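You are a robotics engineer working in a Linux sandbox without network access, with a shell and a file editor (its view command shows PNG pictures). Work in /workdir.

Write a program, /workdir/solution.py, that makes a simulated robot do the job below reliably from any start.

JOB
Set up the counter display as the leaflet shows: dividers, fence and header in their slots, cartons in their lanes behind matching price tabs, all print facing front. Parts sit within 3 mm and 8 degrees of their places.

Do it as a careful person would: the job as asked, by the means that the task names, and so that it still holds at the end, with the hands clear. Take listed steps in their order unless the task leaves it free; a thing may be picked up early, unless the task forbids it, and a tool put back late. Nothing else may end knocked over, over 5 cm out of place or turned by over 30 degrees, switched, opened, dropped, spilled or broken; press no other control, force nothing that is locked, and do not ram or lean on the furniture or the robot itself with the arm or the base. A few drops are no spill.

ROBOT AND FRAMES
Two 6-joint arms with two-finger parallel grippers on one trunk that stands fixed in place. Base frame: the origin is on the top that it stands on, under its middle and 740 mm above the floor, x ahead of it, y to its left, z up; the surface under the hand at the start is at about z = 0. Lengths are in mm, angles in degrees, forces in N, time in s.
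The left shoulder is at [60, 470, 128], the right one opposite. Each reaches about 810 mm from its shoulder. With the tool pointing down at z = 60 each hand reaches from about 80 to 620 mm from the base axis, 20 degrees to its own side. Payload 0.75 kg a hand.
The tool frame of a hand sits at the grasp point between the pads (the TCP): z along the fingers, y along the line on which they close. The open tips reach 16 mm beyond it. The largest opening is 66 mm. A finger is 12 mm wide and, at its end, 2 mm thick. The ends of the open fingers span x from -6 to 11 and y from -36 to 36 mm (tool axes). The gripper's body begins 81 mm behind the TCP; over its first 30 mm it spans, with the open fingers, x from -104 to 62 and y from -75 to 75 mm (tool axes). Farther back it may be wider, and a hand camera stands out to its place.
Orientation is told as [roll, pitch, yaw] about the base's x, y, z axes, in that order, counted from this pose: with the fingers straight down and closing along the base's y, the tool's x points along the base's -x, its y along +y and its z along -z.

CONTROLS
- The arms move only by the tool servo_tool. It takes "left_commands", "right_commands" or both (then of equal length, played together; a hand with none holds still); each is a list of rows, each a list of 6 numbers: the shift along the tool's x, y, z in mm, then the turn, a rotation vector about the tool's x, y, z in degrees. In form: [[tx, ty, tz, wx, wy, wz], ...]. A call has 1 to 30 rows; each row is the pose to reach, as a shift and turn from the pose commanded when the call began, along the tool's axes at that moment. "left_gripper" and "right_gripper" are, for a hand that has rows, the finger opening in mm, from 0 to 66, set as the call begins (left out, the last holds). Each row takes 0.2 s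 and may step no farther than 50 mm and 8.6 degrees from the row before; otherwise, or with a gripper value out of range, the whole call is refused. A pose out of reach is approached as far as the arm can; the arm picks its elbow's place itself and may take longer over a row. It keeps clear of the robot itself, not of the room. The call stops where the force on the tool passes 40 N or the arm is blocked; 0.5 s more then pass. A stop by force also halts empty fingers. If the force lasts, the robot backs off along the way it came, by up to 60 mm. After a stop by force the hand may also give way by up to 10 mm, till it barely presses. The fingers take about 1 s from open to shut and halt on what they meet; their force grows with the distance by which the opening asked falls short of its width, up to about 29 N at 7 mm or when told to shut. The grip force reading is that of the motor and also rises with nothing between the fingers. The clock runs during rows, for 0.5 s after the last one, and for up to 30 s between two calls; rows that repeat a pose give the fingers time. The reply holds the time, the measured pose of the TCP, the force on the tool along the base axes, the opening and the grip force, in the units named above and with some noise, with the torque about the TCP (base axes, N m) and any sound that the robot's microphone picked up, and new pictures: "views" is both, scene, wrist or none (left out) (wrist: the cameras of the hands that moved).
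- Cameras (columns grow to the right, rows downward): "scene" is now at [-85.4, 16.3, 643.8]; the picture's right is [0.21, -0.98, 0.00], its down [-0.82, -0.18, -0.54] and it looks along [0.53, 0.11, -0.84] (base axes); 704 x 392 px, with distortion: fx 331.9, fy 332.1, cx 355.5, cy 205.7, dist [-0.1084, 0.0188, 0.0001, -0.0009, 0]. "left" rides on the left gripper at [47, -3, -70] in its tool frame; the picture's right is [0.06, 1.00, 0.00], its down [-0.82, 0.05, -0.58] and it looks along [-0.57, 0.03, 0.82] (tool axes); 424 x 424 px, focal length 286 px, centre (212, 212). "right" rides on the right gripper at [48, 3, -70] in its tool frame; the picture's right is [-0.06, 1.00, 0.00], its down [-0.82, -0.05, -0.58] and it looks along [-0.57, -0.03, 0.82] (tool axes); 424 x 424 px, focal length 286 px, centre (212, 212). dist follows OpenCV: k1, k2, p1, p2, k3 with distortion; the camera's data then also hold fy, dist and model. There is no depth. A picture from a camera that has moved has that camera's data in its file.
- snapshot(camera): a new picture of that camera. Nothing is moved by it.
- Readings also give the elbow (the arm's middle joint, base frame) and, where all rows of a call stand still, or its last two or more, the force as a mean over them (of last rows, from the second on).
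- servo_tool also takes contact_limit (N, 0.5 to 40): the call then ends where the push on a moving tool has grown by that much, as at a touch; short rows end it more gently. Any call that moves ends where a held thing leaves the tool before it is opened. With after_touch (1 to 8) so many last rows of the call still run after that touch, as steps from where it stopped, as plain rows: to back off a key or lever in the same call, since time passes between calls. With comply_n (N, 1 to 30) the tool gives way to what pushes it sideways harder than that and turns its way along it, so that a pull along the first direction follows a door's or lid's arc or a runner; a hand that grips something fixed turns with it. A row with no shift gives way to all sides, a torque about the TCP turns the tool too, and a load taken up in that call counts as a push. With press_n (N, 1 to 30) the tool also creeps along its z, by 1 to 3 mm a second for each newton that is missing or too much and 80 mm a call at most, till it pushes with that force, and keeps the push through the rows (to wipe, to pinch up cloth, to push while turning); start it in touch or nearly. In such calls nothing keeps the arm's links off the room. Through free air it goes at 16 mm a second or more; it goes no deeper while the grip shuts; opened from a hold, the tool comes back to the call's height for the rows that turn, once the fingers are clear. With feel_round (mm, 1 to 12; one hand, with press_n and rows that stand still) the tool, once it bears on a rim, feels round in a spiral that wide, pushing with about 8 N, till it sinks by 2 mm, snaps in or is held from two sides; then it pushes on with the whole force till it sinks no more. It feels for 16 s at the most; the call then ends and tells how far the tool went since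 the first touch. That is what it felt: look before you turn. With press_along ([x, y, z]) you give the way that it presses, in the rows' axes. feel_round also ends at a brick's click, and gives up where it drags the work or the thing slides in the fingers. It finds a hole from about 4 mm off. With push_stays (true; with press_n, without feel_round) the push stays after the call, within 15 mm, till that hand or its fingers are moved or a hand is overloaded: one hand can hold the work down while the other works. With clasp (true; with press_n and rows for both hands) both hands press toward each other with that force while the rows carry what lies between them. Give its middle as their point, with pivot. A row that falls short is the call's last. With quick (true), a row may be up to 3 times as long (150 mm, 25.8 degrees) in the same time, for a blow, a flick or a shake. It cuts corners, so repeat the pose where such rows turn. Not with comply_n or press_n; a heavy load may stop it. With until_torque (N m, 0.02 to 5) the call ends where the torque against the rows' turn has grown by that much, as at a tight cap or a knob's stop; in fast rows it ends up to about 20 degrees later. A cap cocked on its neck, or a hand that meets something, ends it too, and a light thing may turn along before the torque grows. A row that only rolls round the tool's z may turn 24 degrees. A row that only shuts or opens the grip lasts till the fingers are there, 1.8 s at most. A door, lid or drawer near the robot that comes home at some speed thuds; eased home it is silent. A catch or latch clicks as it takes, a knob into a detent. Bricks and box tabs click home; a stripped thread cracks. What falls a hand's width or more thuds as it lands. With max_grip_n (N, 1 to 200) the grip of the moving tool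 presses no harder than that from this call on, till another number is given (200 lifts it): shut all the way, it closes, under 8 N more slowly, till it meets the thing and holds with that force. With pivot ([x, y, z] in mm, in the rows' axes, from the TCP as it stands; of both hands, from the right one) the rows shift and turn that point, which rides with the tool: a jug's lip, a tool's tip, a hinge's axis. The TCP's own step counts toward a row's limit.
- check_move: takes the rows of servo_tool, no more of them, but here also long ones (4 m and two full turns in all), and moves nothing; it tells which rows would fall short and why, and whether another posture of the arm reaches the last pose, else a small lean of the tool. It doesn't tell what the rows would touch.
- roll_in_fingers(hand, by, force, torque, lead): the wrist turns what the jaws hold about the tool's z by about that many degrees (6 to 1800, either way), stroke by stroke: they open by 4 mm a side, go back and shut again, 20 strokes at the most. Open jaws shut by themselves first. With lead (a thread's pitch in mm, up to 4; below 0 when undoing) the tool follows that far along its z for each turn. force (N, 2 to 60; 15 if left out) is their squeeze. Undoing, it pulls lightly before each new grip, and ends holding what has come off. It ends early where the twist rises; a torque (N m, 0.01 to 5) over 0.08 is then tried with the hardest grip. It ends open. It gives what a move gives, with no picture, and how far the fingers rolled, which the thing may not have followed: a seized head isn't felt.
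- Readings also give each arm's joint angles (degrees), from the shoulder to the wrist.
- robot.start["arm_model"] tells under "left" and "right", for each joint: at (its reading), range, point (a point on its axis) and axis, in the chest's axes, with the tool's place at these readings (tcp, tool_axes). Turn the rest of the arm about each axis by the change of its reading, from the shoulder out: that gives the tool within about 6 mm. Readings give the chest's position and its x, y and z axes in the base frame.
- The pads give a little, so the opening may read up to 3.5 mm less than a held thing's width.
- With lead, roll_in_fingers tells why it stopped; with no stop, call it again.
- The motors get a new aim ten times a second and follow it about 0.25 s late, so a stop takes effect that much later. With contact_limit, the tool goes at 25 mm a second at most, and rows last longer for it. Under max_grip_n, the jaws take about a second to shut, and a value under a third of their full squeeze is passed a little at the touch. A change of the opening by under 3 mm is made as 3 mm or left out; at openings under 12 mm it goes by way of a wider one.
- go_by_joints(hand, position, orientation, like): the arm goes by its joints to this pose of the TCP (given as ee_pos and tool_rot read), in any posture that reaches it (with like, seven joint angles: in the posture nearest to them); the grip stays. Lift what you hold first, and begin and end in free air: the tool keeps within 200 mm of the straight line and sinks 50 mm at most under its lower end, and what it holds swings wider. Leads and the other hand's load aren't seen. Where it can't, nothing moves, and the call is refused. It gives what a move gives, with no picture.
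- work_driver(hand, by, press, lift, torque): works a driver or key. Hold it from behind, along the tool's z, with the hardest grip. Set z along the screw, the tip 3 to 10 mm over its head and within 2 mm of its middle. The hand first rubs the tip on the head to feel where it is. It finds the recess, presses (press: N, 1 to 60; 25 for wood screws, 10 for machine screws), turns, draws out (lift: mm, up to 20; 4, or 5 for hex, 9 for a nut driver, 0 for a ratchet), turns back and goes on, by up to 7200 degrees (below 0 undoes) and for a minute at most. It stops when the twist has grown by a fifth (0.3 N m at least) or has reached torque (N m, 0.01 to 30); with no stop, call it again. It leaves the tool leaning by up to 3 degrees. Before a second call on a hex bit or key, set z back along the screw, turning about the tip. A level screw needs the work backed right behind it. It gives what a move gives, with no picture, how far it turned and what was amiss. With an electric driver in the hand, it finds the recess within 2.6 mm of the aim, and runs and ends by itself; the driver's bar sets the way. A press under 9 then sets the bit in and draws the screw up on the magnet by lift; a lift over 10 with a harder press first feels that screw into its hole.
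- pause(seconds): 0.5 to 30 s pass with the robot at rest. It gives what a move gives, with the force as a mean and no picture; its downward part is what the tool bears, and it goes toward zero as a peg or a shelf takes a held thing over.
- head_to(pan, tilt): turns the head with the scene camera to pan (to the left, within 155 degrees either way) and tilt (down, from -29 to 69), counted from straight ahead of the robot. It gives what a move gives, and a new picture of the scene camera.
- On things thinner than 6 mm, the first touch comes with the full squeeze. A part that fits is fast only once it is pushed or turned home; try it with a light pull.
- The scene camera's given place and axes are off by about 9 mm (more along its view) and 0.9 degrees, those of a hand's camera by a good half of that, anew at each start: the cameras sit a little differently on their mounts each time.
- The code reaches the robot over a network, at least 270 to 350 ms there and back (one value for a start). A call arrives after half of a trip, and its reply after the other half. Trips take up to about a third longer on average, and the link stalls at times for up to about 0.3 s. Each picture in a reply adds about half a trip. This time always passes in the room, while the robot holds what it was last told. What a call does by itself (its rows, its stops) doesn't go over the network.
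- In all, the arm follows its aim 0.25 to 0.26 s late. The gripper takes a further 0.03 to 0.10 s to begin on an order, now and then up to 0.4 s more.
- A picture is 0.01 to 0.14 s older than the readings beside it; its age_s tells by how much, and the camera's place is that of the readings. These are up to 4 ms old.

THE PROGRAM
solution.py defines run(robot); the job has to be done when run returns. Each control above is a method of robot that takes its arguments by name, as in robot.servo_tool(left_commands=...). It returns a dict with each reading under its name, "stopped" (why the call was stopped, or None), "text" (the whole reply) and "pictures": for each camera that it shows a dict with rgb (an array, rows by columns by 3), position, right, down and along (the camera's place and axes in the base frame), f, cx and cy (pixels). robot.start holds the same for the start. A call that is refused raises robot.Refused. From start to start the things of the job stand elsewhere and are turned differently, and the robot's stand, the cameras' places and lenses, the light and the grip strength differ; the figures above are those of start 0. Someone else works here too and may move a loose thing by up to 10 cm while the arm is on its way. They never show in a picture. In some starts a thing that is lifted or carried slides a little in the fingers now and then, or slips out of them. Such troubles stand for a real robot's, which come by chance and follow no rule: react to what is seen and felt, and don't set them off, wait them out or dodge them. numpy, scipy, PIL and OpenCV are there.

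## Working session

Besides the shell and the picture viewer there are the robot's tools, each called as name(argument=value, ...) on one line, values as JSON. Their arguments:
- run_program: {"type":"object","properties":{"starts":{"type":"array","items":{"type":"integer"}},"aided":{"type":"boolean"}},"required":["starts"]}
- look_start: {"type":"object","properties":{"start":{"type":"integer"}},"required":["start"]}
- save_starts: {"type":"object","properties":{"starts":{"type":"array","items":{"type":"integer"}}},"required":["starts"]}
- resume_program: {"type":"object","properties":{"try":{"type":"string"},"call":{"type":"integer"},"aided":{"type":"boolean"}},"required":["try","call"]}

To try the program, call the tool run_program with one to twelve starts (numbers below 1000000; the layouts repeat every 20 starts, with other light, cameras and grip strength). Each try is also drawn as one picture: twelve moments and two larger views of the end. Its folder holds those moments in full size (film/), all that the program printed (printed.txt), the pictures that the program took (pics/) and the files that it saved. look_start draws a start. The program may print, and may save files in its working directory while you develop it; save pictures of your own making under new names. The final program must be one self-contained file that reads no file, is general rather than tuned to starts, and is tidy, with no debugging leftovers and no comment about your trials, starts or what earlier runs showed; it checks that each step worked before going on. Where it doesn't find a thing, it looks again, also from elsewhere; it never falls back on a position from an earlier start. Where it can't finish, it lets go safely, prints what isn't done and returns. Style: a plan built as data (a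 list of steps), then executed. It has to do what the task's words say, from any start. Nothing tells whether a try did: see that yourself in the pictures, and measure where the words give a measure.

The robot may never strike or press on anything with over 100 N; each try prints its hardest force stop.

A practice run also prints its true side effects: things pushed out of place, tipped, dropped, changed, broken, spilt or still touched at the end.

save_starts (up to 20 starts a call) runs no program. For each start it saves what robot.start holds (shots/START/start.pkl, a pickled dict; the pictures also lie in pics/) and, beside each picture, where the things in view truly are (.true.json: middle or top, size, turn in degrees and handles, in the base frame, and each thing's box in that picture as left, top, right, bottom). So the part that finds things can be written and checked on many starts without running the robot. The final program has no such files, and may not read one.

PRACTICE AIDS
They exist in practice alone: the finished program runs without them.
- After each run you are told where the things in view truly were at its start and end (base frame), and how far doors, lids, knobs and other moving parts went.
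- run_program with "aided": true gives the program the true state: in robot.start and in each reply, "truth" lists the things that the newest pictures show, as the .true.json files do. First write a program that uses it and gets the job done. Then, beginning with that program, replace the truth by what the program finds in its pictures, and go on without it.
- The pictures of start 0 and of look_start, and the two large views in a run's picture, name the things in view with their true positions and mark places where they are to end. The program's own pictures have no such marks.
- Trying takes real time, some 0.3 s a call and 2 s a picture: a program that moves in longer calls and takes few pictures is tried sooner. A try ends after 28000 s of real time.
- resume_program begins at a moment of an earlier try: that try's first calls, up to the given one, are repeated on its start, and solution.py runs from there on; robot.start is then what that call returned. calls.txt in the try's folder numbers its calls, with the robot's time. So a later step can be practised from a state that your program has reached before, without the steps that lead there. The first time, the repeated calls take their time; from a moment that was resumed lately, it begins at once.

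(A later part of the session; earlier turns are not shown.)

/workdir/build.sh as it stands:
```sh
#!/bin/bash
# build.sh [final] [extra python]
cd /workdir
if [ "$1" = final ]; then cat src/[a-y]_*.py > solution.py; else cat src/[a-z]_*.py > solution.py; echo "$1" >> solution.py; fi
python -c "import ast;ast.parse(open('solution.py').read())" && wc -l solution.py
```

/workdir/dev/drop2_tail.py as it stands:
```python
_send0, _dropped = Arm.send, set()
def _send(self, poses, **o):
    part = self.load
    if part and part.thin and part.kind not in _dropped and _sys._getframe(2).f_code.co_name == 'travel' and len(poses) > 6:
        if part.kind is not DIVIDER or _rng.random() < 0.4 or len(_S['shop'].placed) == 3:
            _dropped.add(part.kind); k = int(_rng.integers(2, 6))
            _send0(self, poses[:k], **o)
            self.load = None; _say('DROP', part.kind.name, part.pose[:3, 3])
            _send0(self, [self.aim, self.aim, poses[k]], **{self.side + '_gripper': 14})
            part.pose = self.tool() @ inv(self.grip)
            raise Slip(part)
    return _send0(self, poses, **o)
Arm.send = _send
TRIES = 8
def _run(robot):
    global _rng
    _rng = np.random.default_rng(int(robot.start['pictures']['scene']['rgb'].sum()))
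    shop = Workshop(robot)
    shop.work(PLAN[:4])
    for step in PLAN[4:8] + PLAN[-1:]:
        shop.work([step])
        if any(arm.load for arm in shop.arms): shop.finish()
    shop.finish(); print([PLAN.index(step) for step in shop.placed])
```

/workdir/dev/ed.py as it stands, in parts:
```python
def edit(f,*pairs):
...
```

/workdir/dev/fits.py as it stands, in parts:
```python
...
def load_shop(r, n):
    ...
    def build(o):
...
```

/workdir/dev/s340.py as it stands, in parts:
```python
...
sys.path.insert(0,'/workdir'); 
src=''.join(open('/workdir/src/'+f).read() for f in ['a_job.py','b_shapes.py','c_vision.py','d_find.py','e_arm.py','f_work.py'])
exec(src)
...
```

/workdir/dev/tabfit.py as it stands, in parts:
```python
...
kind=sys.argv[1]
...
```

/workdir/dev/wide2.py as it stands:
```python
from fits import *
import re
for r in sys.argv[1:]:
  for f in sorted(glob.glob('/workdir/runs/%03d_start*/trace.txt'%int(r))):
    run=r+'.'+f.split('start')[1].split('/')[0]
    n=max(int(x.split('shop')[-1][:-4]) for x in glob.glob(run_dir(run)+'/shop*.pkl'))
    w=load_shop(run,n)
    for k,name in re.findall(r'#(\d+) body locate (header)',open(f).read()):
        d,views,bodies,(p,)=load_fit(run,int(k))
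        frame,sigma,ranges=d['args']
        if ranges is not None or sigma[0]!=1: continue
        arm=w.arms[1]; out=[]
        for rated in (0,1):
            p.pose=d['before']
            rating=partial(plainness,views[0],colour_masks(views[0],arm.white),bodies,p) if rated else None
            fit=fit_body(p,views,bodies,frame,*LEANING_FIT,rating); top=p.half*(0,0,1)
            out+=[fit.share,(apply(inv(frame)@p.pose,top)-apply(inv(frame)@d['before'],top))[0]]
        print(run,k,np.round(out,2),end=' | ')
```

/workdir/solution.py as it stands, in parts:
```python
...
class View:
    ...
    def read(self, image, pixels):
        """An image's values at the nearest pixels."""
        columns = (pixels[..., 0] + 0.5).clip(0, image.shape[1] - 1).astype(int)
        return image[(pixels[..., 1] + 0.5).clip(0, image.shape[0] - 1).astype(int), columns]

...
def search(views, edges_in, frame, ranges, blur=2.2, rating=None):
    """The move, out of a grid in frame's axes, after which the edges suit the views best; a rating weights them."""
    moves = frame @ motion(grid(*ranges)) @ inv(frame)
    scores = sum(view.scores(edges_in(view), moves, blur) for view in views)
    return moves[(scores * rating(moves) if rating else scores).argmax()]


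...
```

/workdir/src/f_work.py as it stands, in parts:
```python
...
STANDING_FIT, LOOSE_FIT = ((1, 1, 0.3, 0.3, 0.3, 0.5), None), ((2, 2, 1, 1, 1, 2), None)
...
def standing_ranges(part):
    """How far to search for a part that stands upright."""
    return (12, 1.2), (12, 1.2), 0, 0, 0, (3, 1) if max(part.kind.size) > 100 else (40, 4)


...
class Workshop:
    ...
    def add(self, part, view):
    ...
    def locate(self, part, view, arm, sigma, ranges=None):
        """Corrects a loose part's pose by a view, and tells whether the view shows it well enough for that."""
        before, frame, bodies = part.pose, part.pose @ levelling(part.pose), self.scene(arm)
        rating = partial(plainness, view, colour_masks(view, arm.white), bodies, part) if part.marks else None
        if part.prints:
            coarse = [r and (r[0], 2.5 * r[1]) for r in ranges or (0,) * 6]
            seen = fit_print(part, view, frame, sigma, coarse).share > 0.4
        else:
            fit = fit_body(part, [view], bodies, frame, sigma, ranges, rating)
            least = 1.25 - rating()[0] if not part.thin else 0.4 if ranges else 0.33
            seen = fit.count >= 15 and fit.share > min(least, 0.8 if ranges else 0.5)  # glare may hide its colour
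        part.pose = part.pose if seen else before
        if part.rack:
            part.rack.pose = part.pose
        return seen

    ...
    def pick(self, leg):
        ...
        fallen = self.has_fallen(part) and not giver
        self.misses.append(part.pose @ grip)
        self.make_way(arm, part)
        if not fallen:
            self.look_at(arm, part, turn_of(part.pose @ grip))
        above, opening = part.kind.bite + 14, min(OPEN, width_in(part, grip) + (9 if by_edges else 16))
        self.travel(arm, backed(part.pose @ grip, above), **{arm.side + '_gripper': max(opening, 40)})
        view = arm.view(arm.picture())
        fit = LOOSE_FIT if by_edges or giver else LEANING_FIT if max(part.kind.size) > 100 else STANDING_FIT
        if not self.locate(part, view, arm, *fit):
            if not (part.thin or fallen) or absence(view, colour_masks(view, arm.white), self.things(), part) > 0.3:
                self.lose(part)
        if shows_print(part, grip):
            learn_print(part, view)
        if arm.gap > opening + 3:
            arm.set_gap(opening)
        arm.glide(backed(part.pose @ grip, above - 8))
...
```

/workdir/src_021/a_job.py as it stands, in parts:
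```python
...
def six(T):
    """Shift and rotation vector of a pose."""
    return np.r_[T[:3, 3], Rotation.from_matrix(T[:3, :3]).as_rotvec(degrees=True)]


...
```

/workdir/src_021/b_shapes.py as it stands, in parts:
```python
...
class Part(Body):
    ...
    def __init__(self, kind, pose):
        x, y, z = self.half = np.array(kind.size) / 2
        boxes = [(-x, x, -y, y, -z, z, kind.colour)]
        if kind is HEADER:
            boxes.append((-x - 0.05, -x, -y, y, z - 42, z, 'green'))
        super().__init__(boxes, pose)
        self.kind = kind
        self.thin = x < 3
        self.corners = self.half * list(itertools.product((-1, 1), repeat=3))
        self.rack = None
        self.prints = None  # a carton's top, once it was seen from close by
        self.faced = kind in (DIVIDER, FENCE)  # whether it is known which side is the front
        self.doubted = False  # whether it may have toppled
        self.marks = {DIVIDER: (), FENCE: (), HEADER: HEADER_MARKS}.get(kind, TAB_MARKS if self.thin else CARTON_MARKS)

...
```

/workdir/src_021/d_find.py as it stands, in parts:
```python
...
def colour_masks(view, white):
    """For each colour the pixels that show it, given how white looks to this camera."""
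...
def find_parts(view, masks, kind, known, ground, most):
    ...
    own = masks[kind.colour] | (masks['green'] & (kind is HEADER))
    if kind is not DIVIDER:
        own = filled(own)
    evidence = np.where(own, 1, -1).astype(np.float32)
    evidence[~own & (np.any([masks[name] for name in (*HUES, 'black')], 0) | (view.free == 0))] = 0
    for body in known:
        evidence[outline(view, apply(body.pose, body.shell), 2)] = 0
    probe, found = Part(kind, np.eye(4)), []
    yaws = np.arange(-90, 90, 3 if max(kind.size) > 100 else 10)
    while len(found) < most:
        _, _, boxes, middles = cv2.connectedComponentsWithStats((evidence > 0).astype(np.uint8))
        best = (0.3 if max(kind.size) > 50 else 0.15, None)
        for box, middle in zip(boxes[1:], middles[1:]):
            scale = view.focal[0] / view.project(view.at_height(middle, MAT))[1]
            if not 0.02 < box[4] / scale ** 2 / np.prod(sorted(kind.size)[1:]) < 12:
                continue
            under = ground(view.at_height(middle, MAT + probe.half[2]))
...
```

```bash
cd /workdir/dev; ./tr 25.412 150 | grep "header" | head -6; sed -i 's/if ranges is not None or sigma\[0\]!=1: continue/if ranges is None: continue/; s/frame,\*LEANING_FIT,rating)/frame,sigma,ranges,rating)/; s/\[0\]\]$/[1]]/' wide2.py; python wide2.py 25 | tr '|' '\n' | paste - - - | cut -c1-150
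```

```text
[6 10s] #3 body add header 0.8 145 moved [4.7 -2.1 0. 0. 0. -2.8] at [147.7 -285.4 64.4 0. 0. 0.1]
[725 1580s] LEG header ('right', 'final', 6, 'yaw 90 tilt -20') cpu 163
[727 1585s] #380 body locate header 0.8 254 moved [-4.2 12.3 -0.3 -0.3 1.6 -1.3] at [144.3 -272.5 64.0 -0.3 1.6 -0.9]
[727 1585s] LEG header ('right', 'final', 6, 'yaw 90 tilt -20') cpu 163
[729 1592s] #381 body locate header 0.5 218 moved [3.9 -13.5 -0.0 -0.0 -0.9 0.4] at [148.0 -286.1 63.9 -0.4 0.7 -0.5]
[731 1595s] #382 body locate header 0.1 28 moved [0.3 -0. 0. -0.0 0.0 0.3] at [148.4 -286.1 63.9 -0.4 0.7 -0.1]
25.340 337 [0.88 3.31 0.88 3.31] 	 25.340 338 [ 0.9  -1.81  0.9  -1.81] 	 25.400 313 [0.93 0.89 0.93 0.89] 
 25.400 314 [0.9  0.43 0.9  0.43] 	 25.402 352 [ 0.84 -0.2   0.84 -0.2 ] 	 25.402 353 [0.8  1.05 0.8  1.05] 
 25.406 348 [0.87 1.4  0.87 1.4 ] 	 25.406 349 [0.87 0.12 0.87 0.12] 	 25.407 331 [0.88 0.61 0.88 0.62] 
 25.407 332 [0.88 1.19 0.88 1.19] 	 25.409 330 [0.89 0.81 0.89 0.81] 	 25.409 331 [0.83 3.65 0.83 3.65] 
 25.410 350 [0.95 1.01 0.95 1.01] 	 25.410 351 [0.87 2.39 0.87 2.39] 	 25.412 380 [ 0.8 12.8  0.8 12.8] 
 25.412 381 [  0.53 -13.2    0.52 -13.56] 	 25.412 384 [  0.66 -13.17   0.66 -13.17] 	 25.412 391 [ 0.9  -0.52  0.9  -0.52] 
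 25.412 417 [ 0.9  -1.37  0.9  -1.37] 	 25.413 387 [0.87 2.86 0.87 2.86] 	 25.413 388 [0.84 0.23 0.84 0.23] 
 25.415 342 [0.93 1.76 0.92 1.7 ] 	 25.415 343 [0.83 1.46 0.83 1.46] 	 25.417 362 [ 0.94 -1.55  0.94 -1.55] 
 25.417 363 [0.8  2.63 0.8  2.63] 	 25.419 360 [ 0.86 -0.45  0.86 -0.45] 	 25.419 361 [0.88 1.24 0.88 1.24] 
 		
```

```bash
cd /workdir/dev; python - <<'E'
from ed import edit
edit('b_shapes.py',('''        self.thin = x < 3
''','''        self.thin, self.long = x < 3, y > 50
'''))
edit('d_find.py',("3 if max(kind.size) > 100 else 10","3 if probe.long else 10"))
edit('f_work.py',("(3, 1) if max(part.kind.size) > 100 else (40, 4)","(3, 1) if part.long else (40, 4)"),
("LEANING_FIT if max(part.kind.size) > 100 else STANDING_FIT","LEANING_FIT if part.long else STANDING_FIT"),
("rating = partial(plainness, view, colour_masks(view, arm.white), bodies, part) if part.marks else None",
 "rating = None if part.long else partial(plainness, view, colour_masks(view, arm.white), bodies, part)"))
E
grep -n "size) > 100" ../src/*.py; cat >> dry.py <<'E'
E
cd ..; ./build.sh final; awk 'length>120' solution.py | wc -l; python -m pyflakes solution.py 2>/dev/null; python - <<'E'
import ast,re
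src=open('/workdir/solution.py').read(); t=ast.parse(src)
names=set()
for n in ast.walk(t):
    if isinstance(n,(ast.FunctionDef,ast.ClassDef)): names.add(n.name)
    elif isinstance(n,ast.Name) and isinstance(n.ctx,ast.Store): names.add(n.id)
    elif isinstance(n,ast.Attribute) and isinstance(n.ctx,ast.Store): names.add(n.attr)
    elif isinstance(n,ast.alias): names.add((n.asname or n.name).split('.')[0])
print('used once:',[n for n in names if len(re.findall(r'\b'+n+r'\b',src))<2])
print([l for l in src.split('\n') if re.search(r'\b(trial|start \d|run \d|debug|open\(|pickle|truth)',l)])
E
./build.sh ""; cd dev; python dry.py 0 12 | cut -c1-900 | tail -8
```

```text
1989 solution.py
0
used once: ['run']
[]
2083 solution.py

layout 0 | div r y90 t38 c21  | div r y90 t20 c6  | div r y-90 t-20 c6  | div r y-90 t-20 c8  | fen r y90 t-0 c11  | pur l y-90 t-0 c20  | tea l y-90 t-0 c19  | ora l y-90 t20 c30  | tea l y180 t38 c23  | tea l y-0 t-20 c19  | tea l y-0 t-20 c24  | peg l y-0 t-0 c10  | peg l y-0 t-0 c10  | peg l y-0 t-0 c11  | str l y-0 t-20 c6  | str l y-0 t-0 c0  | hea r y90 t-30 c9 
  placed 17
  arm-arm 19 rows 3918 cpu 20

layout 12 | div r y-90 t-10 c5  | div r y-90 t-10 c5  | div r y-90 t-10 c5  | div r y-90 t-10 c5  | fen r y90 t-0 c14  | pur l y-90 t-30 c35  | tea l y-90 t-20 c34  | ora l y-90 t-10 c23  | tea l y-0 t-0 c40 [170.   0.] | tea r y-0 t-0 c10  | tea l y-0 t-0 c40 [170.   0.] | tea r y-0 t-0 c10  | tea l y-0 t-0 c40 [170.   0.] | tea r y-0 t-0 c10  | peg l y180 t38 c27  | peg l y180 t30 c20  | peg l y-0 t-20 c42  | str l y-0 t-0 c30 [160.   0.] | str r y-0 t-0 c0  | str l y-0 t-0 c30 [160.   0.] | str r y-0 t-0 c0  | hea r y90 t-20 c6 
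  placed 17
  arm-arm 23 rows 4509 cpu 27
```

```bash
cd /workdir; rm -rf src_025; cp -r src src_025; sed -e 's/PLAN\[4:8\] + PLAN\[-1:\]/PLAN[4:8]/' -e 's/^TRIES = 8/TRIES = 12/' dev/drop2_tail.py > dev/drop3_tail.py; ./build.sh "$(cat dev/drop3_tail.py)"; tail -12 solution.py
```

```text
2105 solution.py
    return _send0(self, poses, **o)
Arm.send = _send
TRIES = 12
def _run(robot):
    global _rng
    _rng = np.random.default_rng(int(robot.start['pictures']['scene']['rgb'].sum()))
    shop = Workshop(robot)
    shop.work(PLAN[:4])
    for step in PLAN[4:8]:
        shop.work([step])
        if any(arm.load for arm in shop.arms): shop.finish()
    shop.finish(); print([PLAN.index(step) for step in shop.placed])
```

run_program(starts=[341,343,347,349,353,355,357,432])

```text
start 341: the program ran to its end; ended at 1527 s after 602 calls; force stops 0; side effects: none; picture: runs/026_start341/film.png
truly, at the start (base frame, mm): lane divider middle [370.0, -215.0, 30.0], turned 0.0 degrees; lane divider middle [370.0, -270.0, 30.0], turned 0.0 degrees; lane divider middle [370.0, -325.0, 30.0], turned 0.0 degrees; lane divider middle [370.0, -380.0, 30.0], turned 0.0 degrees; front fence middle [245.0, -300.0, 30.0], turned -90.0 degrees; header panel middle [491.0, -330.0, 82.0], turned -90.0 degrees; orange price tab middle [240.0, 295.0, 28.0], turned -90.0 degrees; peg carton middle [312.0, 300.0, 41.0], turned -87.0 degrees; peg carton middle [312.0, 212.0, 41.0], turned -92.0 degrees; peg carton middle [312.0, 124.0, 41.0], turned -89.0 degrees; teal price tab middle [240.0, 210.0, 28.0], turned -90.0 degrees; straw carton middle [472.0, 300.0, 60.0], turned -92.0 degrees; straw carton middle [472.0, 212.0, 60.0], turned -89.0 degrees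; purple price tab middle [240.0, 125.0, 28.0], turned -90.0 degrees; tea light carton middle [390.0, 300.0, 41.0], turned -89.0 degrees; tea light carton middle [390.0, 212.0, 41.0], turned -87.0 degrees
truly, at the end (base frame, mm): lane divider middle [346.0, -127.0, 36.0], turned 0.0 degrees; lane divider middle [346.0, 37.0, 36.0], turned 0.0 degrees; lane divider middle [346.0, -22.0, 36.0], turned 0.0 degrees; lane divider middle [345.0, -67.0, 36.0], turned 0.0 degrees; front fence middle [265.0, -45.0, 36.0], turned -90.0 degrees; header panel middle [493.0, -330.0, 82.0], turned -90.0 degrees; orange price tab middle [243.0, 8.0, 34.0], turned -90.0 degrees; peg carton middle [312.0, 300.0, 41.0], turned -87.0 degrees; peg carton middle [312.0, 212.0, 41.0], turned -92.0 degrees; peg carton middle [312.0, 124.0, 41.0], turned -89.0 degrees; teal price tab middle [242.0, -45.0, 34.0], turned -90.0 degrees; straw carton middle [472.0, 300.0, 60.0], turned -92.0 degrees; straw carton middle [472.0, 212.0, 60.0], turned -89.0 degrees; purple price tab middle [242.0, -98.0, 34.0], turned -90.0 degrees; tea light carton middle [390.0, 300.0, 41.0], turned -89.0 degrees; tea light carton middle [390.0, 212.0, 41.0], turned -87.0 degrees
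the divider slipped out of the fingers; trying again
the fence slipped out of the fingers; trying again
the purple tab slipped out of the fingers; trying again
the teal tab slipped out of the fingers; trying again
the orange tab slipped out of the fingers; trying again
the fingers did not close on the orange tab; trying again
[0, 1, 2, 3, 4, 5, 6, 7]
cpu 122 real 1498

start 343: the program ran to its end; ended at 1623 s after 638 calls; force stops 0; side effects: none; picture: runs/026_start343/film.png
truly, at the start (base frame, mm): lane divider middle [370.0, -215.0, 30.0], turned 0.0 degrees; lane divider middle [370.0, -270.0, 30.0], turned 0.0 degrees; lane divider middle [370.0, -325.0, 30.0], turned 0.0 degrees; lane divider middle [370.0, -380.0, 30.0], turned 0.0 degrees; front fence middle [245.0, -300.0, 30.0], turned -90.0 degrees; header panel middle [491.0, -330.0, 82.0], turned -90.0 degrees; orange price tab middle [240.0, 295.0, 28.0], turned -90.0 degrees; peg carton middle [312.0, 300.0, 41.0], turned -87.0 degrees; peg carton middle [312.0, 212.0, 41.0], turned -92.0 degrees; peg carton middle [292.0, 121.0, 41.0], turned 124.0 degrees; teal price tab middle [240.0, 210.0, 28.0], turned -90.0 degrees; straw carton middle [472.0, 300.0, 60.0], turned -92.0 degrees; straw carton middle [472.0, 212.0, 60.0], turned -89.0 degrees; purple price tab middle [240.0, 125.0, 28.0], turned -90.0 degrees; tea light carton middle [390.0, 300.0, 41.0], turned -89.0 degrees; tea light carton middle [390.0, 212.0, 41.0], turned -87.0 degrees
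truly, at the end (base frame, mm): lane divider middle [346.0, 38.0, 36.0], turned 0.0 degrees; lane divider middle [346.0, -22.0, 36.0], turned 0.0 degrees; lane divider middle [346.0, -67.0, 36.0], turned 0.0 degrees; lane divider middle [346.0, -127.0, 36.0], turned 0.0 degrees; front fence middle [264.0, -45.0, 36.0], turned -90.0 degrees; header panel middle [495.0, -330.0, 82.0], turned -90.0 degrees; orange price tab middle [242.0, 8.0, 34.0], turned -90.0 degrees; peg carton middle [312.0, 300.0, 41.0], turned -87.0 degrees; peg carton middle [312.0, 212.0, 41.0], turned -92.0 degrees; peg carton middle [300.0, 114.0, 41.0], turned 133.0 degrees; teal price tab middle [242.0, -44.0, 34.0], turned -90.0 degrees; straw carton middle [472.0, 300.0, 60.0], turned -92.0 degrees; straw carton middle [472.0, 212.0, 60.0], turned -89.0 degrees; purple price tab middle [243.0, -97.0, 34.0], turned -90.0 degrees; tea light carton middle [390.0, 300.0, 41.0], turned -89.0 degrees; tea light carton middle [390.0, 212.0, 41.0], turned -87.0 degrees
the divider slipped out of the fingers; trying again
the fence slipped out of the fingers; trying again
the fence did not go all the way down; trying again
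the purple tab slipped out of the fingers; trying again
the teal tab slipped out of the fingers; trying again
the orange tab slipped out of the fingers; trying again
[0, 1, 2, 3, 4, 5, 6, 7]
cpu 143 real 1699

start 347: the program ran to its end; ended at 1686 s after 623 calls; force stops 0; side effects: none; picture: runs/026_start347/film.png
truly, at the start (base frame, mm): lane divider middle [370.0, -215.0, 30.0], turned 0.0 degrees; lane divider middle [370.0, -270.0, 30.0], turned 0.0 degrees; lane divider middle [370.0, -325.0, 30.0], turned 0.0 degrees; lane divider middle [370.0, -380.0, 30.0], turned 0.0 degrees; front fence middle [245.0, -300.0, 30.0], turned -90.0 degrees; header panel middle [491.0, -330.0, 82.0], turned -90.0 degrees; orange price tab middle [240.0, 295.0, 28.0], turned -90.0 degrees; peg carton middle [312.0, 300.0, 41.0], turned -87.0 degrees; peg carton middle [312.0, 212.0, 41.0], turned -92.0 degrees; peg carton middle [312.0, 124.0, 41.0], turned -89.0 degrees; teal price tab middle [240.0, 210.0, 28.0], turned -90.0 degrees; straw carton middle [472.0, 300.0, 60.0], turned -92.0 degrees; straw carton middle [472.0, 212.0, 60.0], turned -89.0 degrees; purple price tab middle [240.0, 125.0, 28.0], turned -90.0 degrees; tea light carton middle [390.0, 300.0, 41.0], turned -89.0 degrees; tea light carton middle [390.0, 212.0, 41.0], turned -87.0 degrees
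truly, at the end (base frame, mm): lane divider middle [346.0, 38.0, 36.0], turned 0.0 degrees; lane divider middle [345.0, -22.0, 36.0], turned 0.0 degrees; lane divider middle [345.0, -67.0, 36.0], turned 0.0 degrees; lane divider middle [345.0, -126.0, 36.0], turned 0.0 degrees; front fence middle [264.0, -45.0, 36.0], turned -90.0 degrees; header panel middle [490.0, -330.0, 82.0], turned -90.0 degrees; orange price tab middle [242.0, 8.0, 34.0], turned -90.0 degrees; peg carton middle [312.0, 300.0, 41.0], turned -87.0 degrees; peg carton middle [312.0, 212.0, 41.0], turned -92.0 degrees; peg carton middle [312.0, 124.0, 41.0], turned -89.0 degrees; teal price tab middle [242.0, -44.0, 34.0], turned -90.0 degrees; straw carton middle [472.0, 300.0, 60.0], turned -92.0 degrees; straw carton middle [472.0, 212.0, 60.0], turned -89.0 degrees; purple price tab middle [242.0, -96.0, 34.0], turned -90.0 degrees; tea light carton middle [390.0, 300.0, 41.0], turned -89.0 degrees; tea light carton middle [390.0, 212.0, 41.0], turned -87.0 degrees
the divider slipped out of the fingers; trying again
the fence slipped out of the fingers; trying again
the purple tab slipped out of the fingers; trying again
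the teal tab slipped out of the fingers; trying again
the orange tab slipped out of the fingers; trying again
[0, 1, 2, 3, 4, 5, 6, 7]
cpu 149 real 1715

start 349: the program ran to its end; ended at 2838 s after 969 calls; force stops 5, the hardest at 53 N; side effects: none; picture: runs/026_start349/film.png
truly, at the start (base frame, mm): lane divider middle [320.0, -165.0, 30.0], turned 0.0 degrees; lane divider middle [320.0, -220.0, 30.0], turned 0.0 degrees; lane divider middle [320.0, -275.0, 30.0], turned 0.0 degrees; lane divider middle [320.0, -330.0, 30.0], turned 0.0 degrees; front fence middle [195.0, -250.0, 30.0], turned -90.0 degrees; header panel middle [441.0, -280.0, 82.0], turned -90.0 degrees; orange price tab middle [190.0, 345.0, 28.0], turned -90.0 degrees; peg carton middle [262.0, 350.0, 41.0], turned -87.0 degrees; peg carton middle [262.0, 262.0, 41.0], turned -92.0 degrees; peg carton middle [262.0, 174.0, 41.0], turned -89.0 degrees; teal price tab middle [190.0, 260.0, 28.0], turned -90.0 degrees; straw carton middle [422.0, 350.0, 60.0], turned -92.0 degrees; straw carton middle [422.0, 262.0, 60.0], turned -89.0 degrees; purple price tab middle [190.0, 175.0, 28.0], turned -90.0 degrees; tea light carton middle [340.0, 350.0, 41.0], turned -89.0 degrees; tea light carton middle [345.0, 254.0, 41.0], turned -73.0 degrees
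truly, at the end (base frame, mm): lane divider middle [296.0, 87.0, 36.0], turned 0.0 degrees; lane divider middle [296.0, -78.0, 36.0], turned -180.0 degrees; lane divider middle [296.0, 28.0, 36.0], turned 0.0 degrees; lane divider middle [296.0, -17.0, 36.0], turned 0.0 degrees; front fence middle [129.0, -8.0, 2.0], turned -90.0 degrees; header panel middle [442.0, -280.0, 82.0], turned -90.0 degrees; orange price tab middle [192.0, 58.0, 34.0], turned -90.0 degrees; peg carton middle [262.0, 350.0, 41.0], turned -87.0 degrees; peg carton middle [262.0, 262.0, 41.0], turned -92.0 degrees; peg carton middle [262.0, 174.0, 41.0], turned -89.0 degrees; teal price tab middle [192.0, 5.0, 34.0], turned -90.0 degrees; straw carton middle [422.0, 350.0, 60.0], turned -92.0 degrees; straw carton middle [422.0, 262.0, 60.0], turned -89.0 degrees; purple price tab middle [192.0, -47.0, 34.0], turned -90.0 degrees; tea light carton middle [340.0, 350.0, 41.0], turned -89.0 degrees; tea light carton middle [345.0, 254.0, 41.0], turned -73.0 degrees
the divider slipped out of the fingers; trying again
the right hand met something on its way down; trying again
the fence slipped out of the fingers; trying again
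the right arm stopped: stopped in row 8 (right hand): the force on the tool passed its limit at 49 N (the readings are from after the stop); the commanded pose is now the measured one; trying again
the right arm stopped: stopped in row 8 (right hand): the force on the tool passed its limit at 47 N (the readings are from after the stop); the commanded pose is now the measured one; trying again
the right hand met something on its way down; trying again
the right arm stopped: stopped in row 8 (right hand): the force on the tool passed its limit at 52 N (the readings are from after the stop); the commanded pose is now the measured one; trying again
the right arm stopped: stopped in row 8 (right hand): the force on the tool passed its limit at 53 N (the readings are from after the stop); the commanded pose is now the measured one; trying again
the right arm stopped: stopped in row 8 (right hand): the force on the tool passed its limit at 52 N (the readings are from after the stop); the commanded pose is now the measured one; trying again
the right hand met something on its way down; trying again
no way to grip the fallen fence; trying again
no way to grip the fallen fence; trying again
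no way to grip the fallen fence; trying again
the purple tab slipped out of the fingers; trying again
the teal tab slipped out of the fingers; trying again
the orange tab slipped out of the fingers; trying again
[0, 1, 2, 3, 5, 6, 7]
cpu 257 real 2677

start 353: the program ran to its end; ended at 1453 s after 553 calls; force stops 0; side effects: none; picture: runs/026_start353/film.png
truly, at the start (base frame, mm): lane divider middle [370.0, -165.0, 30.0], turned 0.0 degrees; lane divider middle [370.0, -220.0, 30.0], turned 0.0 degrees; lane divider middle [370.0, -275.0, 30.0], turned 0.0 degrees; lane divider middle [370.0, -330.0, 30.0], turned 0.0 degrees; front fence middle [245.0, -250.0, 30.0], turned -90.0 degrees; header panel middle [494.0, -280.0, 82.0], turned -90.0 degrees; orange price tab middle [240.0, 345.0, 28.0], turned -90.0 degrees; peg carton middle [312.0, 350.0, 41.0], turned -87.0 degrees; peg carton middle [312.0, 262.0, 41.0], turned -92.0 degrees; peg carton middle [312.0, 174.0, 41.0], turned -89.0 degrees; teal price tab middle [240.0, 260.0, 28.0], turned -90.0 degrees; straw carton middle [472.0, 350.0, 60.0], turned -92.0 degrees; straw carton middle [472.0, 262.0, 60.0], turned -89.0 degrees; purple price tab middle [240.0, 175.0, 28.0], turned -90.0 degrees; tea light carton middle [382.0, 365.0, 41.0], turned 93.0 degrees; tea light carton middle [390.0, 262.0, 41.0], turned -87.0 degrees
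truly, at the end (base frame, mm): lane divider middle [345.0, -77.0, 36.0], turned 0.0 degrees; lane divider middle [345.0, 88.0, 36.0], turned 0.0 degrees; lane divider middle [345.0, 28.0, 36.0], turned 0.0 degrees; lane divider middle [345.0, -17.0, 36.0], turned 0.0 degrees; front fence middle [264.0, 5.0, 36.0], turned -90.0 degrees; header panel middle [495.0, -280.0, 82.0], turned -90.0 degrees; orange price tab middle [242.0, 57.0, 34.0], turned -90.0 degrees; peg carton middle [312.0, 350.0, 41.0], turned -87.0 degrees; peg carton middle [312.0, 262.0, 41.0], turned -92.0 degrees; peg carton middle [312.0, 174.0, 41.0], turned -89.0 degrees; teal price tab middle [242.0, 5.0, 34.0], turned -90.0 degrees; straw carton middle [472.0, 350.0, 60.0], turned -92.0 degrees; straw carton middle [472.0, 262.0, 60.0], turned -89.0 degrees; purple price tab middle [242.0, -47.0, 34.0], turned -90.0 degrees; tea light carton middle [382.0, 365.0, 41.0], turned 93.0 degrees; tea light carton middle [390.0, 262.0, 41.0], turned -87.0 degrees
the divider slipped out of the fingers; trying again
the fingers did not close on the divider; trying again
the fingers did not close on the divider; trying again
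no way to grip the fallen divider; trying again
the fence slipped out of the fingers; trying again
the purple tab slipped out of the fingers; trying again
the teal tab slipped out of the fingers; trying again
the orange tab slipped out of the fingers; trying again
[0, 1, 2, 3, 4, 5, 6, 7]
cpu 126 real 1462

start 355: the program ran to its end; ended at 2178 s after 795 calls; force stops 0; side effects: none; picture: runs/026_start355/film.png
truly, at the start (base frame, mm): lane divider middle [370.0, -215.0, 30.0], turned 0.0 degrees; lane divider middle [370.0, -270.0, 30.0], turned 0.0 degrees; lane divider middle [370.0, -325.0, 30.0], turned 0.0 degrees; lane divider middle [370.0, -380.0, 30.0], turned 0.0 degrees; front fence middle [245.0, -300.0, 30.0], turned -90.0 degrees; header panel middle [491.0, -330.0, 82.0], turned -90.0 degrees; orange price tab middle [240.0, 295.0, 28.0], turned -90.0 degrees; peg carton middle [312.0, 300.0, 41.0], turned -87.0 degrees; peg carton middle [312.0, 212.0, 41.0], turned -92.0 degrees; peg carton middle [312.0, 124.0, 41.0], turned -89.0 degrees; teal price tab middle [240.0, 210.0, 28.0], turned -90.0 degrees; straw carton middle [472.0, 300.0, 60.0], turned -92.0 degrees; straw carton middle [472.0, 212.0, 60.0], turned -89.0 degrees; purple price tab middle [240.0, 125.0, 28.0], turned -90.0 degrees; tea light carton middle [390.0, 300.0, 41.0], turned -89.0 degrees; tea light carton middle [390.0, 212.0, 41.0], turned -87.0 degrees
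truly, at the end (base frame, mm): lane divider middle [345.0, 38.0, 36.0], turned 0.0 degrees; lane divider middle [345.0, -23.0, 36.0], turned 0.0 degrees; lane divider middle [344.0, -68.0, 36.0], turned 0.0 degrees; lane divider middle [345.0, -127.0, 36.0], turned 0.0 degrees; front fence middle [264.0, -46.0, 36.0], turned -90.0 degrees; header panel middle [495.0, -330.0, 82.0], turned -90.0 degrees; orange price tab middle [242.0, 7.0, 34.0], turned -90.0 degrees; peg carton middle [312.0, 300.0, 41.0], turned -87.0 degrees; peg carton middle [312.0, 212.0, 41.0], turned -92.0 degrees; peg carton middle [312.0, 124.0, 41.0], turned -89.0 degrees; teal price tab middle [242.0, -46.0, 34.0], turned -91.0 degrees; straw carton middle [472.0, 300.0, 60.0], turned -92.0 degrees; straw carton middle [472.0, 212.0, 60.0], turned -89.0 degrees; purple price tab middle [242.0, -98.0, 34.0], turned -90.0 degrees; tea light carton middle [390.0, 300.0, 41.0], turned -89.0 degrees; tea light carton middle [390.0, 212.0, 41.0], turned -87.0 degrees
the divider slipped out of the fingers; trying again
the fence slipped out of the fingers; trying again
the fence did not go all the way down; trying again
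the purple tab slipped out of the fingers; trying again
the purple tab is not where it was; trying again
the purple tab could not be made out in its place; trying again
the teal tab slipped out of the fingers; trying again
the orange tab slipped out of the fingers; trying again
the orange tab is not where it was; trying again
the orange tab is not where it was; trying again
the orange tab is not where it was; trying again
[0, 1, 2, 3, 4, 5, 6, 7]
cpu 177 real 2185

start 357: the program ran to its end; ended at 1491 s after 557 calls; force stops 0; side effects: none; picture: runs/026_start357/film.png
truly, at the start (base frame, mm): lane divider middle [370.0, -165.0, 30.0], turned 0.0 degrees; lane divider middle [370.0, -220.0, 30.0], turned 0.0 degrees; lane divider middle [370.0, -275.0, 30.0], turned 0.0 degrees; lane divider middle [370.0, -330.0, 30.0], turned 0.0 degrees; front fence middle [245.0, -250.0, 30.0], turned -90.0 degrees; header panel middle [491.0, -280.0, 82.0], turned -90.0 degrees; orange price tab middle [240.0, 345.0, 28.0], turned -90.0 degrees; peg carton middle [312.0, 350.0, 41.0], turned -87.0 degrees; peg carton middle [312.0, 262.0, 41.0], turned -92.0 degrees; peg carton middle [312.0, 174.0, 41.0], turned -89.0 degrees; teal price tab middle [240.0, 260.0, 28.0], turned -90.0 degrees; straw carton middle [472.0, 350.0, 60.0], turned -92.0 degrees; straw carton middle [472.0, 262.0, 60.0], turned -89.0 degrees; purple price tab middle [240.0, 175.0, 28.0], turned -90.0 degrees; tea light carton middle [390.0, 350.0, 41.0], turned -89.0 degrees; tea light carton middle [390.0, 262.0, 41.0], turned -87.0 degrees
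truly, at the end (base frame, mm): lane divider middle [345.0, 88.0, 36.0], turned 0.0 degrees; lane divider middle [345.0, 28.0, 36.0], turned 0.0 degrees; lane divider middle [345.0, -17.0, 36.0], turned 0.0 degrees; lane divider middle [345.0, -77.0, 36.0], turned 0.0 degrees; front fence middle [264.0, 5.0, 36.0], turned -90.0 degrees; header panel middle [492.0, -280.0, 82.0], turned -90.0 degrees; orange price tab middle [242.0, 58.0, 34.0], turned -90.0 degrees; peg carton middle [312.0, 350.0, 41.0], turned -87.0 degrees; peg carton middle [312.0, 262.0, 41.0], turned -92.0 degrees; peg carton middle [312.0, 174.0, 41.0], turned -89.0 degrees; teal price tab middle [242.0, 4.0, 34.0], turned -90.0 degrees; straw carton middle [472.0, 350.0, 60.0], turned -92.0 degrees; straw carton middle [472.0, 262.0, 60.0], turned -89.0 degrees; purple price tab middle [242.0, -48.0, 34.0], turned -90.0 degrees; tea light carton middle [390.0, 350.0, 41.0], turned -89.0 degrees; tea light carton middle [390.0, 262.0, 41.0], turned -87.0 degrees
the divider slipped out of the fingers; trying again
the fence slipped out of the fingers; trying again
the purple tab slipped out of the fingers; trying again
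the teal tab slipped out of the fingers; trying again
the orange tab slipped out of the fingers; trying again
[0, 1, 2, 3, 4, 5, 6, 7]
cpu 125 real 1450

start 432: the program ran to its end; ended at 1691 s after 657 calls; force stops 0; side effects: none; picture: runs/026_start432/film.png
truly, at the start (base frame, mm): lane divider middle [370.0, -265.0, 30.0], turned 0.0 degrees; lane divider middle [370.0, -320.0, 30.0], turned 0.0 degrees; lane divider middle [370.0, -375.0, 30.0], turned 0.0 degrees; lane divider middle [370.0, -430.0, 30.0], turned 0.0 degrees; front fence middle [245.0, -350.0, 30.0], turned -90.0 degrees; header panel middle [494.0, -380.0, 82.0], turned -90.0 degrees; orange price tab middle [240.0, 245.0, 28.0], turned -90.0 degrees; peg carton middle [318.0, 259.0, 41.0], turned 95.0 degrees; peg carton middle [307.0, 176.0, 41.0], turned 10.0 degrees; peg carton middle [312.0, 74.0, 41.0], turned -89.0 degrees; teal price tab middle [240.0, 160.0, 28.0], turned -90.0 degrees; straw carton middle [472.0, 250.0, 60.0], turned -92.0 degrees; straw carton middle [472.0, 162.0, 60.0], turned -89.0 degrees; purple price tab middle [240.0, 75.0, 28.0], turned -90.0 degrees; tea light carton middle [390.0, 250.0, 41.0], turned -89.0 degrees; tea light carton middle [390.0, 162.0, 41.0], turned -87.0 degrees
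truly, at the end (base frame, mm): lane divider middle [345.0, -13.0, 36.0], turned 0.0 degrees; lane divider middle [345.0, -73.0, 36.0], turned 0.0 degrees; lane divider middle [346.0, -118.0, 36.0], turned 0.0 degrees; lane divider middle [346.0, -177.0, 36.0], turned 0.0 degrees; front fence middle [264.0, -96.0, 36.0], turned -90.0 degrees; header panel middle [495.0, -380.0, 82.0], turned -90.0 degrees; orange price tab middle [242.0, -43.0, 34.0], turned -90.0 degrees; peg carton middle [318.0, 259.0, 41.0], turned 95.0 degrees; peg carton middle [307.0, 176.0, 41.0], turned 10.0 degrees; peg carton middle [312.0, 74.0, 41.0], turned -89.0 degrees; teal price tab middle [241.0, -95.0, 34.0], turned -90.0 degrees; straw carton middle [472.0, 250.0, 60.0], turned -92.0 degrees; straw carton middle [472.0, 162.0, 60.0], turned -89.0 degrees; purple price tab middle [242.0, -147.0, 34.0], turned -90.0 degrees; tea light carton middle [390.0, 250.0, 41.0], turned -89.0 degrees; tea light carton middle [390.0, 162.0, 41.0], turned -87.0 degrees
the divider slipped out of the fingers; trying again
the fingers did not close on the divider; trying again
the divider is not where it was; trying again
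the fence slipped out of the fingers; trying again
the fence did not go all the way down; trying again
the purple tab slipped out of the fingers; trying again
the teal tab slipped out of the fingers; trying again
the teal tab is not where it was; trying again
the teal tab could not be made out in its place; trying again
the orange tab slipped out of the fingers; trying again
[0, 1, 2, 3, 4, 5, 6, 7]
cpu 145 real 1663
```

```bash
cd /workdir; ./build.sh ""; cd dev; ./tr 26.349 150 | awk '/DROP fence/{p=1} p' | grep -v "cam \|tray_in\|body inspect\|faces\|REPLY\|glide left" | head -42
```

```text
2083 solution.py
[322 891s] DROP fence [196.4 -216.8 95.8]
[323 893s] SETBACK the fence slipped out of the fingers
[327 899s] glide right [0.2 -1.6 -1.0 -0.0 -0.0 -0.0] F [0.6 0.2 -2.5]
[331 908s] FORGET fence [202.4 -194.0 31.0] survey
[331 908s] #135 body add fence 0.3 35 moved [0.3 -1.8 0. -0. 0. -0.6] at [-73.4 -226.0 12.4 -0. 0. -0.6]
[346 960s] #137 fallen fence 0.9 6 [217.5 -217.7 14.2] [[0.0, -0.01, -1.0], [0.0, -1.0, 0.0], [-1.0, -0.0, -0.0]]
[346 960s] INSPECTED fence [217.3 -216.7 13.5] [[0.0, 0.0, 1.0], [0.01, 1.0, 0.0], [-1.0, 0.01, 0.0]]
[346 960s] LIFT fence right 17 True [17. -45. 0.] [-0. 0. 1.] 0
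[348 968s] #139 body locate fence 1.0 209 moved [0.3 0.8 0.4 -0.4 -0.1 -0.0] at [-70.3 -227.8 -3.6 -0.6 -90.1 -0.0]
[350 974s] SETBACK the right arm stopped: stopped in row 8 (right hand): the force on the tool passed its limit at 49 N (the readings are from after t
[354 980s] glide right [2.0 0.5 6.3 0.7 -0.6 0.2] F [-0.6 1.3 -2.9]
[357 988s] FORGET fence [217.7 -215.9 13.9] survey
[357 988s] #141 body add fence 0.3 34 moved [0.8 -1.6 0. -0. 0. -0.5] at [-72.9 -225.8 12.4 -0. 0. -0.5]
[372 1040s] #143 fallen fence 0.9 6 [217.2 -217.0 14.7] [[-0.01, -0.0, 1.0], [-0.0, -1.0, -0.0], [1.0, -0.0, 0.0]]
[372 1040s] INSPECTED fence [217.4 -216.8 13.5] [[0.0, 0.0, 1.0], [-0.01, -1.0, 0.0], [1.0, -0.01, 0.0]]
[372 1040s] LIFT fence right 18 True [17. 59. 0.] [0. 0. -1.] 1
[374 1048s] #145 body locate fence 1.0 275 moved [-0.3 0.1 0.6 0.1 0.1 -0.] at [-70.3 -228.8 -3.4 126.8 -0.2 127.1]
[376 1053s] SETBACK the right arm stopped: stopped in row 8 (right hand): the force on the tool passed its limit at 47 N (the readings are from after 
[380 1060s] glide right [0.2 -1.0 0.4 0.4 -0.4 0.2] F [0. -0.7 -3.]
[384 1069s] FORGET fence [217.7 -216.9 14.1] survey
[384 1069s] #147 body add fence 0.3 33 moved [0.8 -1.4 0. -0. 0. -0.6] at [-72.8 -225.7 12.4 -0. 0. -0.6]
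[399 1120s] #149 fallen fence 0.9 6 [217.8 -217.5 14.4] [[0.06, -0.01, -1.0], [-0.01, -1.0, 0.0], [-1.0, 0.01, -0.0]]
[399 1120s] INSPECTED fence [217.5 -216.8 13.5] [[0.0, 0.0, 1.0], [0.01, 1.0, 0.0], [-1.0, 0.01, 0.0]]
[399 1120s] LIFT fence right 27 True [17. -65. 0.] [0. 0. -1.] 2
[402 1138s] #151 body locate fence 1.0 150 moved [0.0 -0.6 0.1 -0.3 -0.0 -0.1] at [-70.5 -229.3 -3.9 -0.6 -90.0 -0.1]
[404 1143s] SETBACK the right hand met something on its way down
[408 1150s] glide right [-0.6 0.3 1.8 0.4 -0.1 0.3] F [0.1 -0.8 -1.4]
[411 1160s] FORGET fence [217.5 -217.5 13.6] survey
[411 1160s] #153 body add fence 0.3 35 moved [0.8 -1.5 0. -0. 0. -0.6] at [-72.9 -225.8 12.4 -0. 0. -0.6]
[426 1211s] #155 fallen fence 0.9 6 [217.6 -217.3 14.2] [[0.06, -0.01, -1.0], [-0.0, 1.0, -0.0], [1.0, 0.0, 0.0]]
[426 1211s] INSPECTED fence [217.5 -216.9 13.5] [[0.0, 0.0, 1.0], [0.01, 1.0, 0.0], [-1.0, 0.01, 0.0]]
[426 1211s] LIFT fence right 27 True [17. -51. 0.] [0. 0. -1.] 3
[430 1230s] #157 body locate fence 1.0 163 moved [0.2 -0.4 0.0 -0.4 -0.1 -0.0] at [-70.4 -229.2 -4.0 -0.6 -90.1 -0.0]
[432 1235s] SETBACK the right arm stopped: stopped in row 8 (right hand): the force on the tool passed its limit at 52 N (the readings are from after 
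[434 1238s] glide right [2.8 0.7 -1.3 0.2 -0.3 -0.6] F [-1. 0. -1.7]
[437 1248s] FORGET fence [217.7 -217.3 13.5] survey
[437 1248s] #159 body add fence 0.3 35 moved [0.8 -1.4 0. -0. 0. -0.6] at [-72.9 -225.7 12.4 -0. 0. -0.6]
[452 1299s] #161 fallen fence 0.9 6 [217.3 -216.2 13.7] [[-0.01, 0.01, 1.0], [0.0, -1.0, 0.0], [1.0, 0.0, 0.0]]
[452 1299s] INSPECTED fence [217.5 -216.9 13.5] [[0.0, 0.0, 1.0], [0.01, 1.0, 0.0], [-1.0, 0.01, 0.0]]
[452 1299s] LIFT fence right 30 True [17. -45. 0.] [-0. 0. 1.] 4
[454 1308s] #163 body locate fence 1.0 212 moved [0.2 0.9 0.5 -0.3 -0.0 0.] at [-70.3 -227.8 -3.5 -0.5 -90.0 -0.0]
[456 1313s] SETBACK the right arm stopped: stopped in row 8 (right hand): the force on the tool passed its limit at 53 N (the readings are from after 
```

View /workdir/runs/026_start349/film.png

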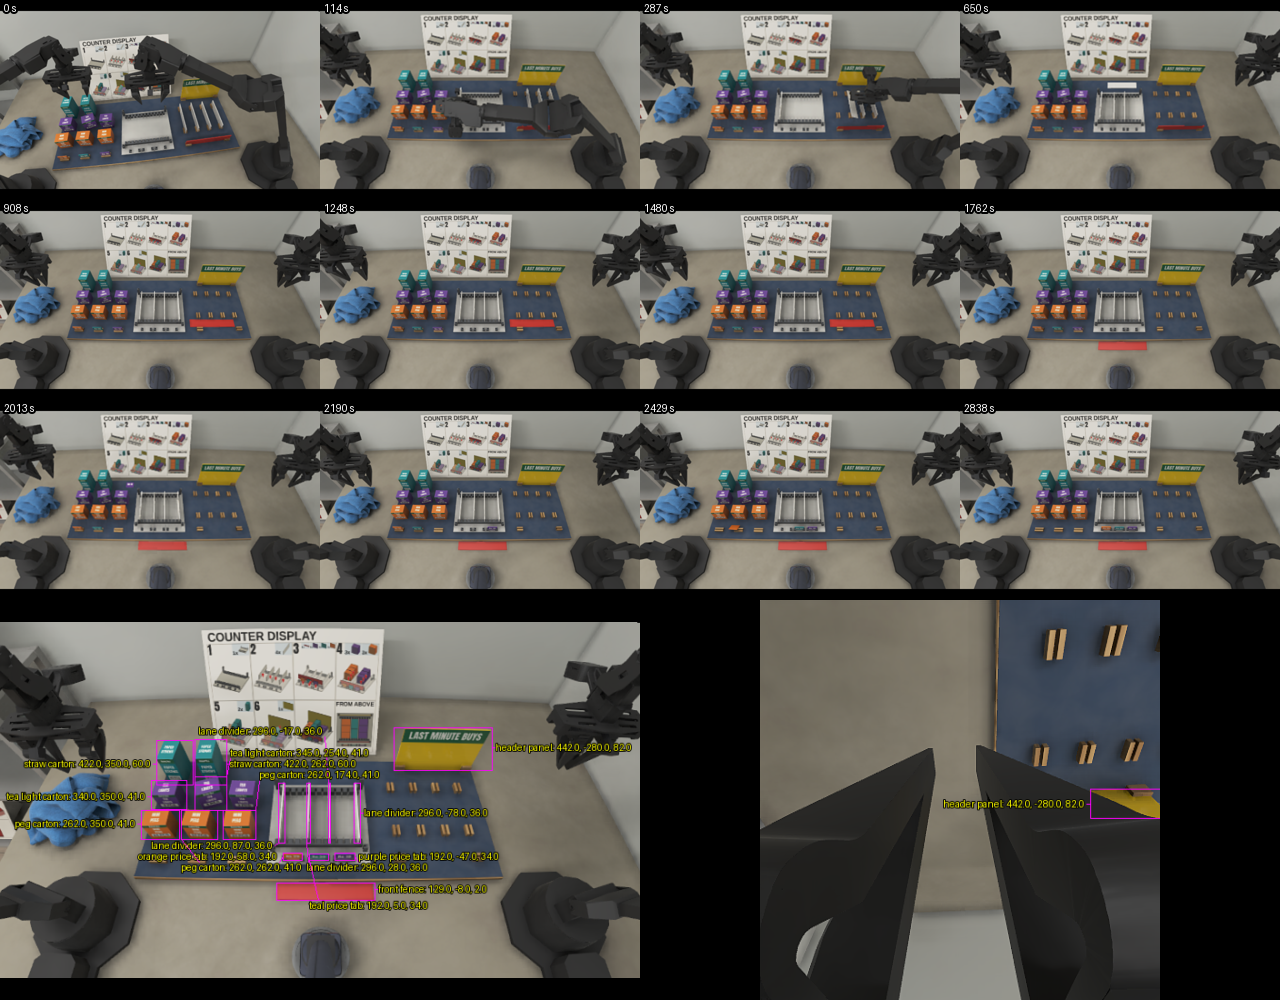

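```bash
cd /workdir/dev; ./tr 26.349 150 | awk '/DROP fence/{p=1} p' | grep "LIFT\|INSPECTED f\|PICKED f\|SETB.*fence" | sed -n 12,24p; ls ../runs/026_start349/shop*.pkl | sed 's/.*shop//' | sort -n | tr '\n' ' '; cat > t349.py <<'E'
from fits import *
w=load_shop('26.349',350)
print('tray',six(w.tray.pose))
for r in w.racks: print(six(r.pose).round(1), r.low[0], r.high[0])
E
python t349.py; python hit.py 26.349:139,145
```

```text
[476 1375s] INSPECTED fence [217.4 -216.9 13.5] [[0.0, 0.0, 1.0], [0.01, 1.0, 0.0], [-1.0, 0.01, 0.0]]
[476 1375s] LIFT fence right 30 True [17. -59. 0.] [-0. 0. 1.] 5
[500 1451s] INSPECTED fence [217.6 -216.8 13.5] [[0.0, 0.0, 1.0], [0.01, 1.0, 0.0], [-1.0, 0.01, 0.0]]
[500 1451s] LIFT fence right 37 [120. 0. 10.0] [17.0 -33.6 -0.] [0. 0. 1.] 6
[524 1531s] INSPECTED fence [217.6 -216.8 13.5] [[0.0, 0.0, 1.0], [0.01, 1.0, 0.0], [-1.0, 0.01, 0.0]]
[524 1531s] LIFT fence right 38 [120. 0. 10.0] [17.0 -67.9 0.] [0. -0. 1.] 7
[533 1557s] PICKED fence right 35.5 False
[554 1626s] INSPECTED fence [121.6 -0.7 1.5] [[0.0, 0.0, -1.0], [-0.0, 1.0, 0.0], [1.0, 0.0, 0.0]]
[554 1626s] SETBACK no way to grip the fallen fence
[571 1689s] INSPECTED fence [121.7 -0.5 1.5] [[0.0, 0.0, -1.0], [-0.0, 1.0, 0.0], [1.0, 0.0, 0.0]]
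[571 1689s] SETBACK no way to grip the fallen fence
[588 1751s] INSPECTED fence [121.7 -0.6 1.5] [[0.0, 0.0, -1.0], [-0.0, 1.0, 0.0], [1.0, 0.0, 0.0]]
[588 1751s] SETBACK no way to grip the fallen fence
6.pkl 35.pkl 68.pkl 80.pkl 86.pkl 135.pkl 184.pkl 204.pkl 209.pkl 240.pkl 287.pkl 310.pkl 323.pkl 331.pkl 350.pkl 357.pkl 376.pkl 384.pkl 404.pkl 411.pkl 432.pkl 437.pkl 456.pkl 461.pkl 480.pkl 485.pkl 504.pkl 509.pkl 540.pkl 554.pkl 557.pkl 571.pkl 574.pkl 588.pkl 591.pkl 604.pkl 609.pkl 641.pkl 677.pkl 719.pkl 741.pkl 757.pkl 765.pkl 820.pkl 833.pkl 838.pkl 872.pkl 906.pkl 948.pkl tray [288.14  11.87  17.6    0.     0.     0.  ]
[ 431.6 -273.1   82.     0.    -0.    -0.3] [ -7.5 -96.  -70. ] [ -2. -72. -60.]
[ 188.4 -242.9   30.    -0.2   -0.9   -0. ] [ -7.5 -96.  -18. ] [ -2. -72.  -8.]
[ 315.1 -323.8   29.9   -0.6    0.2   90.1] [ -7.5 -69.5 -18. ] [ -2.  -45.5  -8. ]
[ 313.5 -157.5   29.6    1.3   -1.1   89.9] [ -7.5 -69.5 -18. ] [ -2.  -45.5  -8. ]
[ 314.1 -268.    30.    -0.3    0.4   90.1] [ -7.5 -69.5 -18. ] [ -2.  -45.5  -8. ]
[ 313.5 -213.2   30.     0.1   -0.1   90. ] [ -7.5 -69.5 -18. ] [ -2.  -45.5  -8. ]
[182.5 265.7  28.    0.    0.    0. ] [ -7.5 -17.  -16. ] [-2.  0. -6.]
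[185.5 183.5  28.    0.    0.    0. ] [ -7.5 -17.  -16. ] [-2.  0. -6.]
[182.5 348.3  28.    0.    0.    0. ] [ -7.5 -17.  -16. ] [-2.  0. -6.]
```

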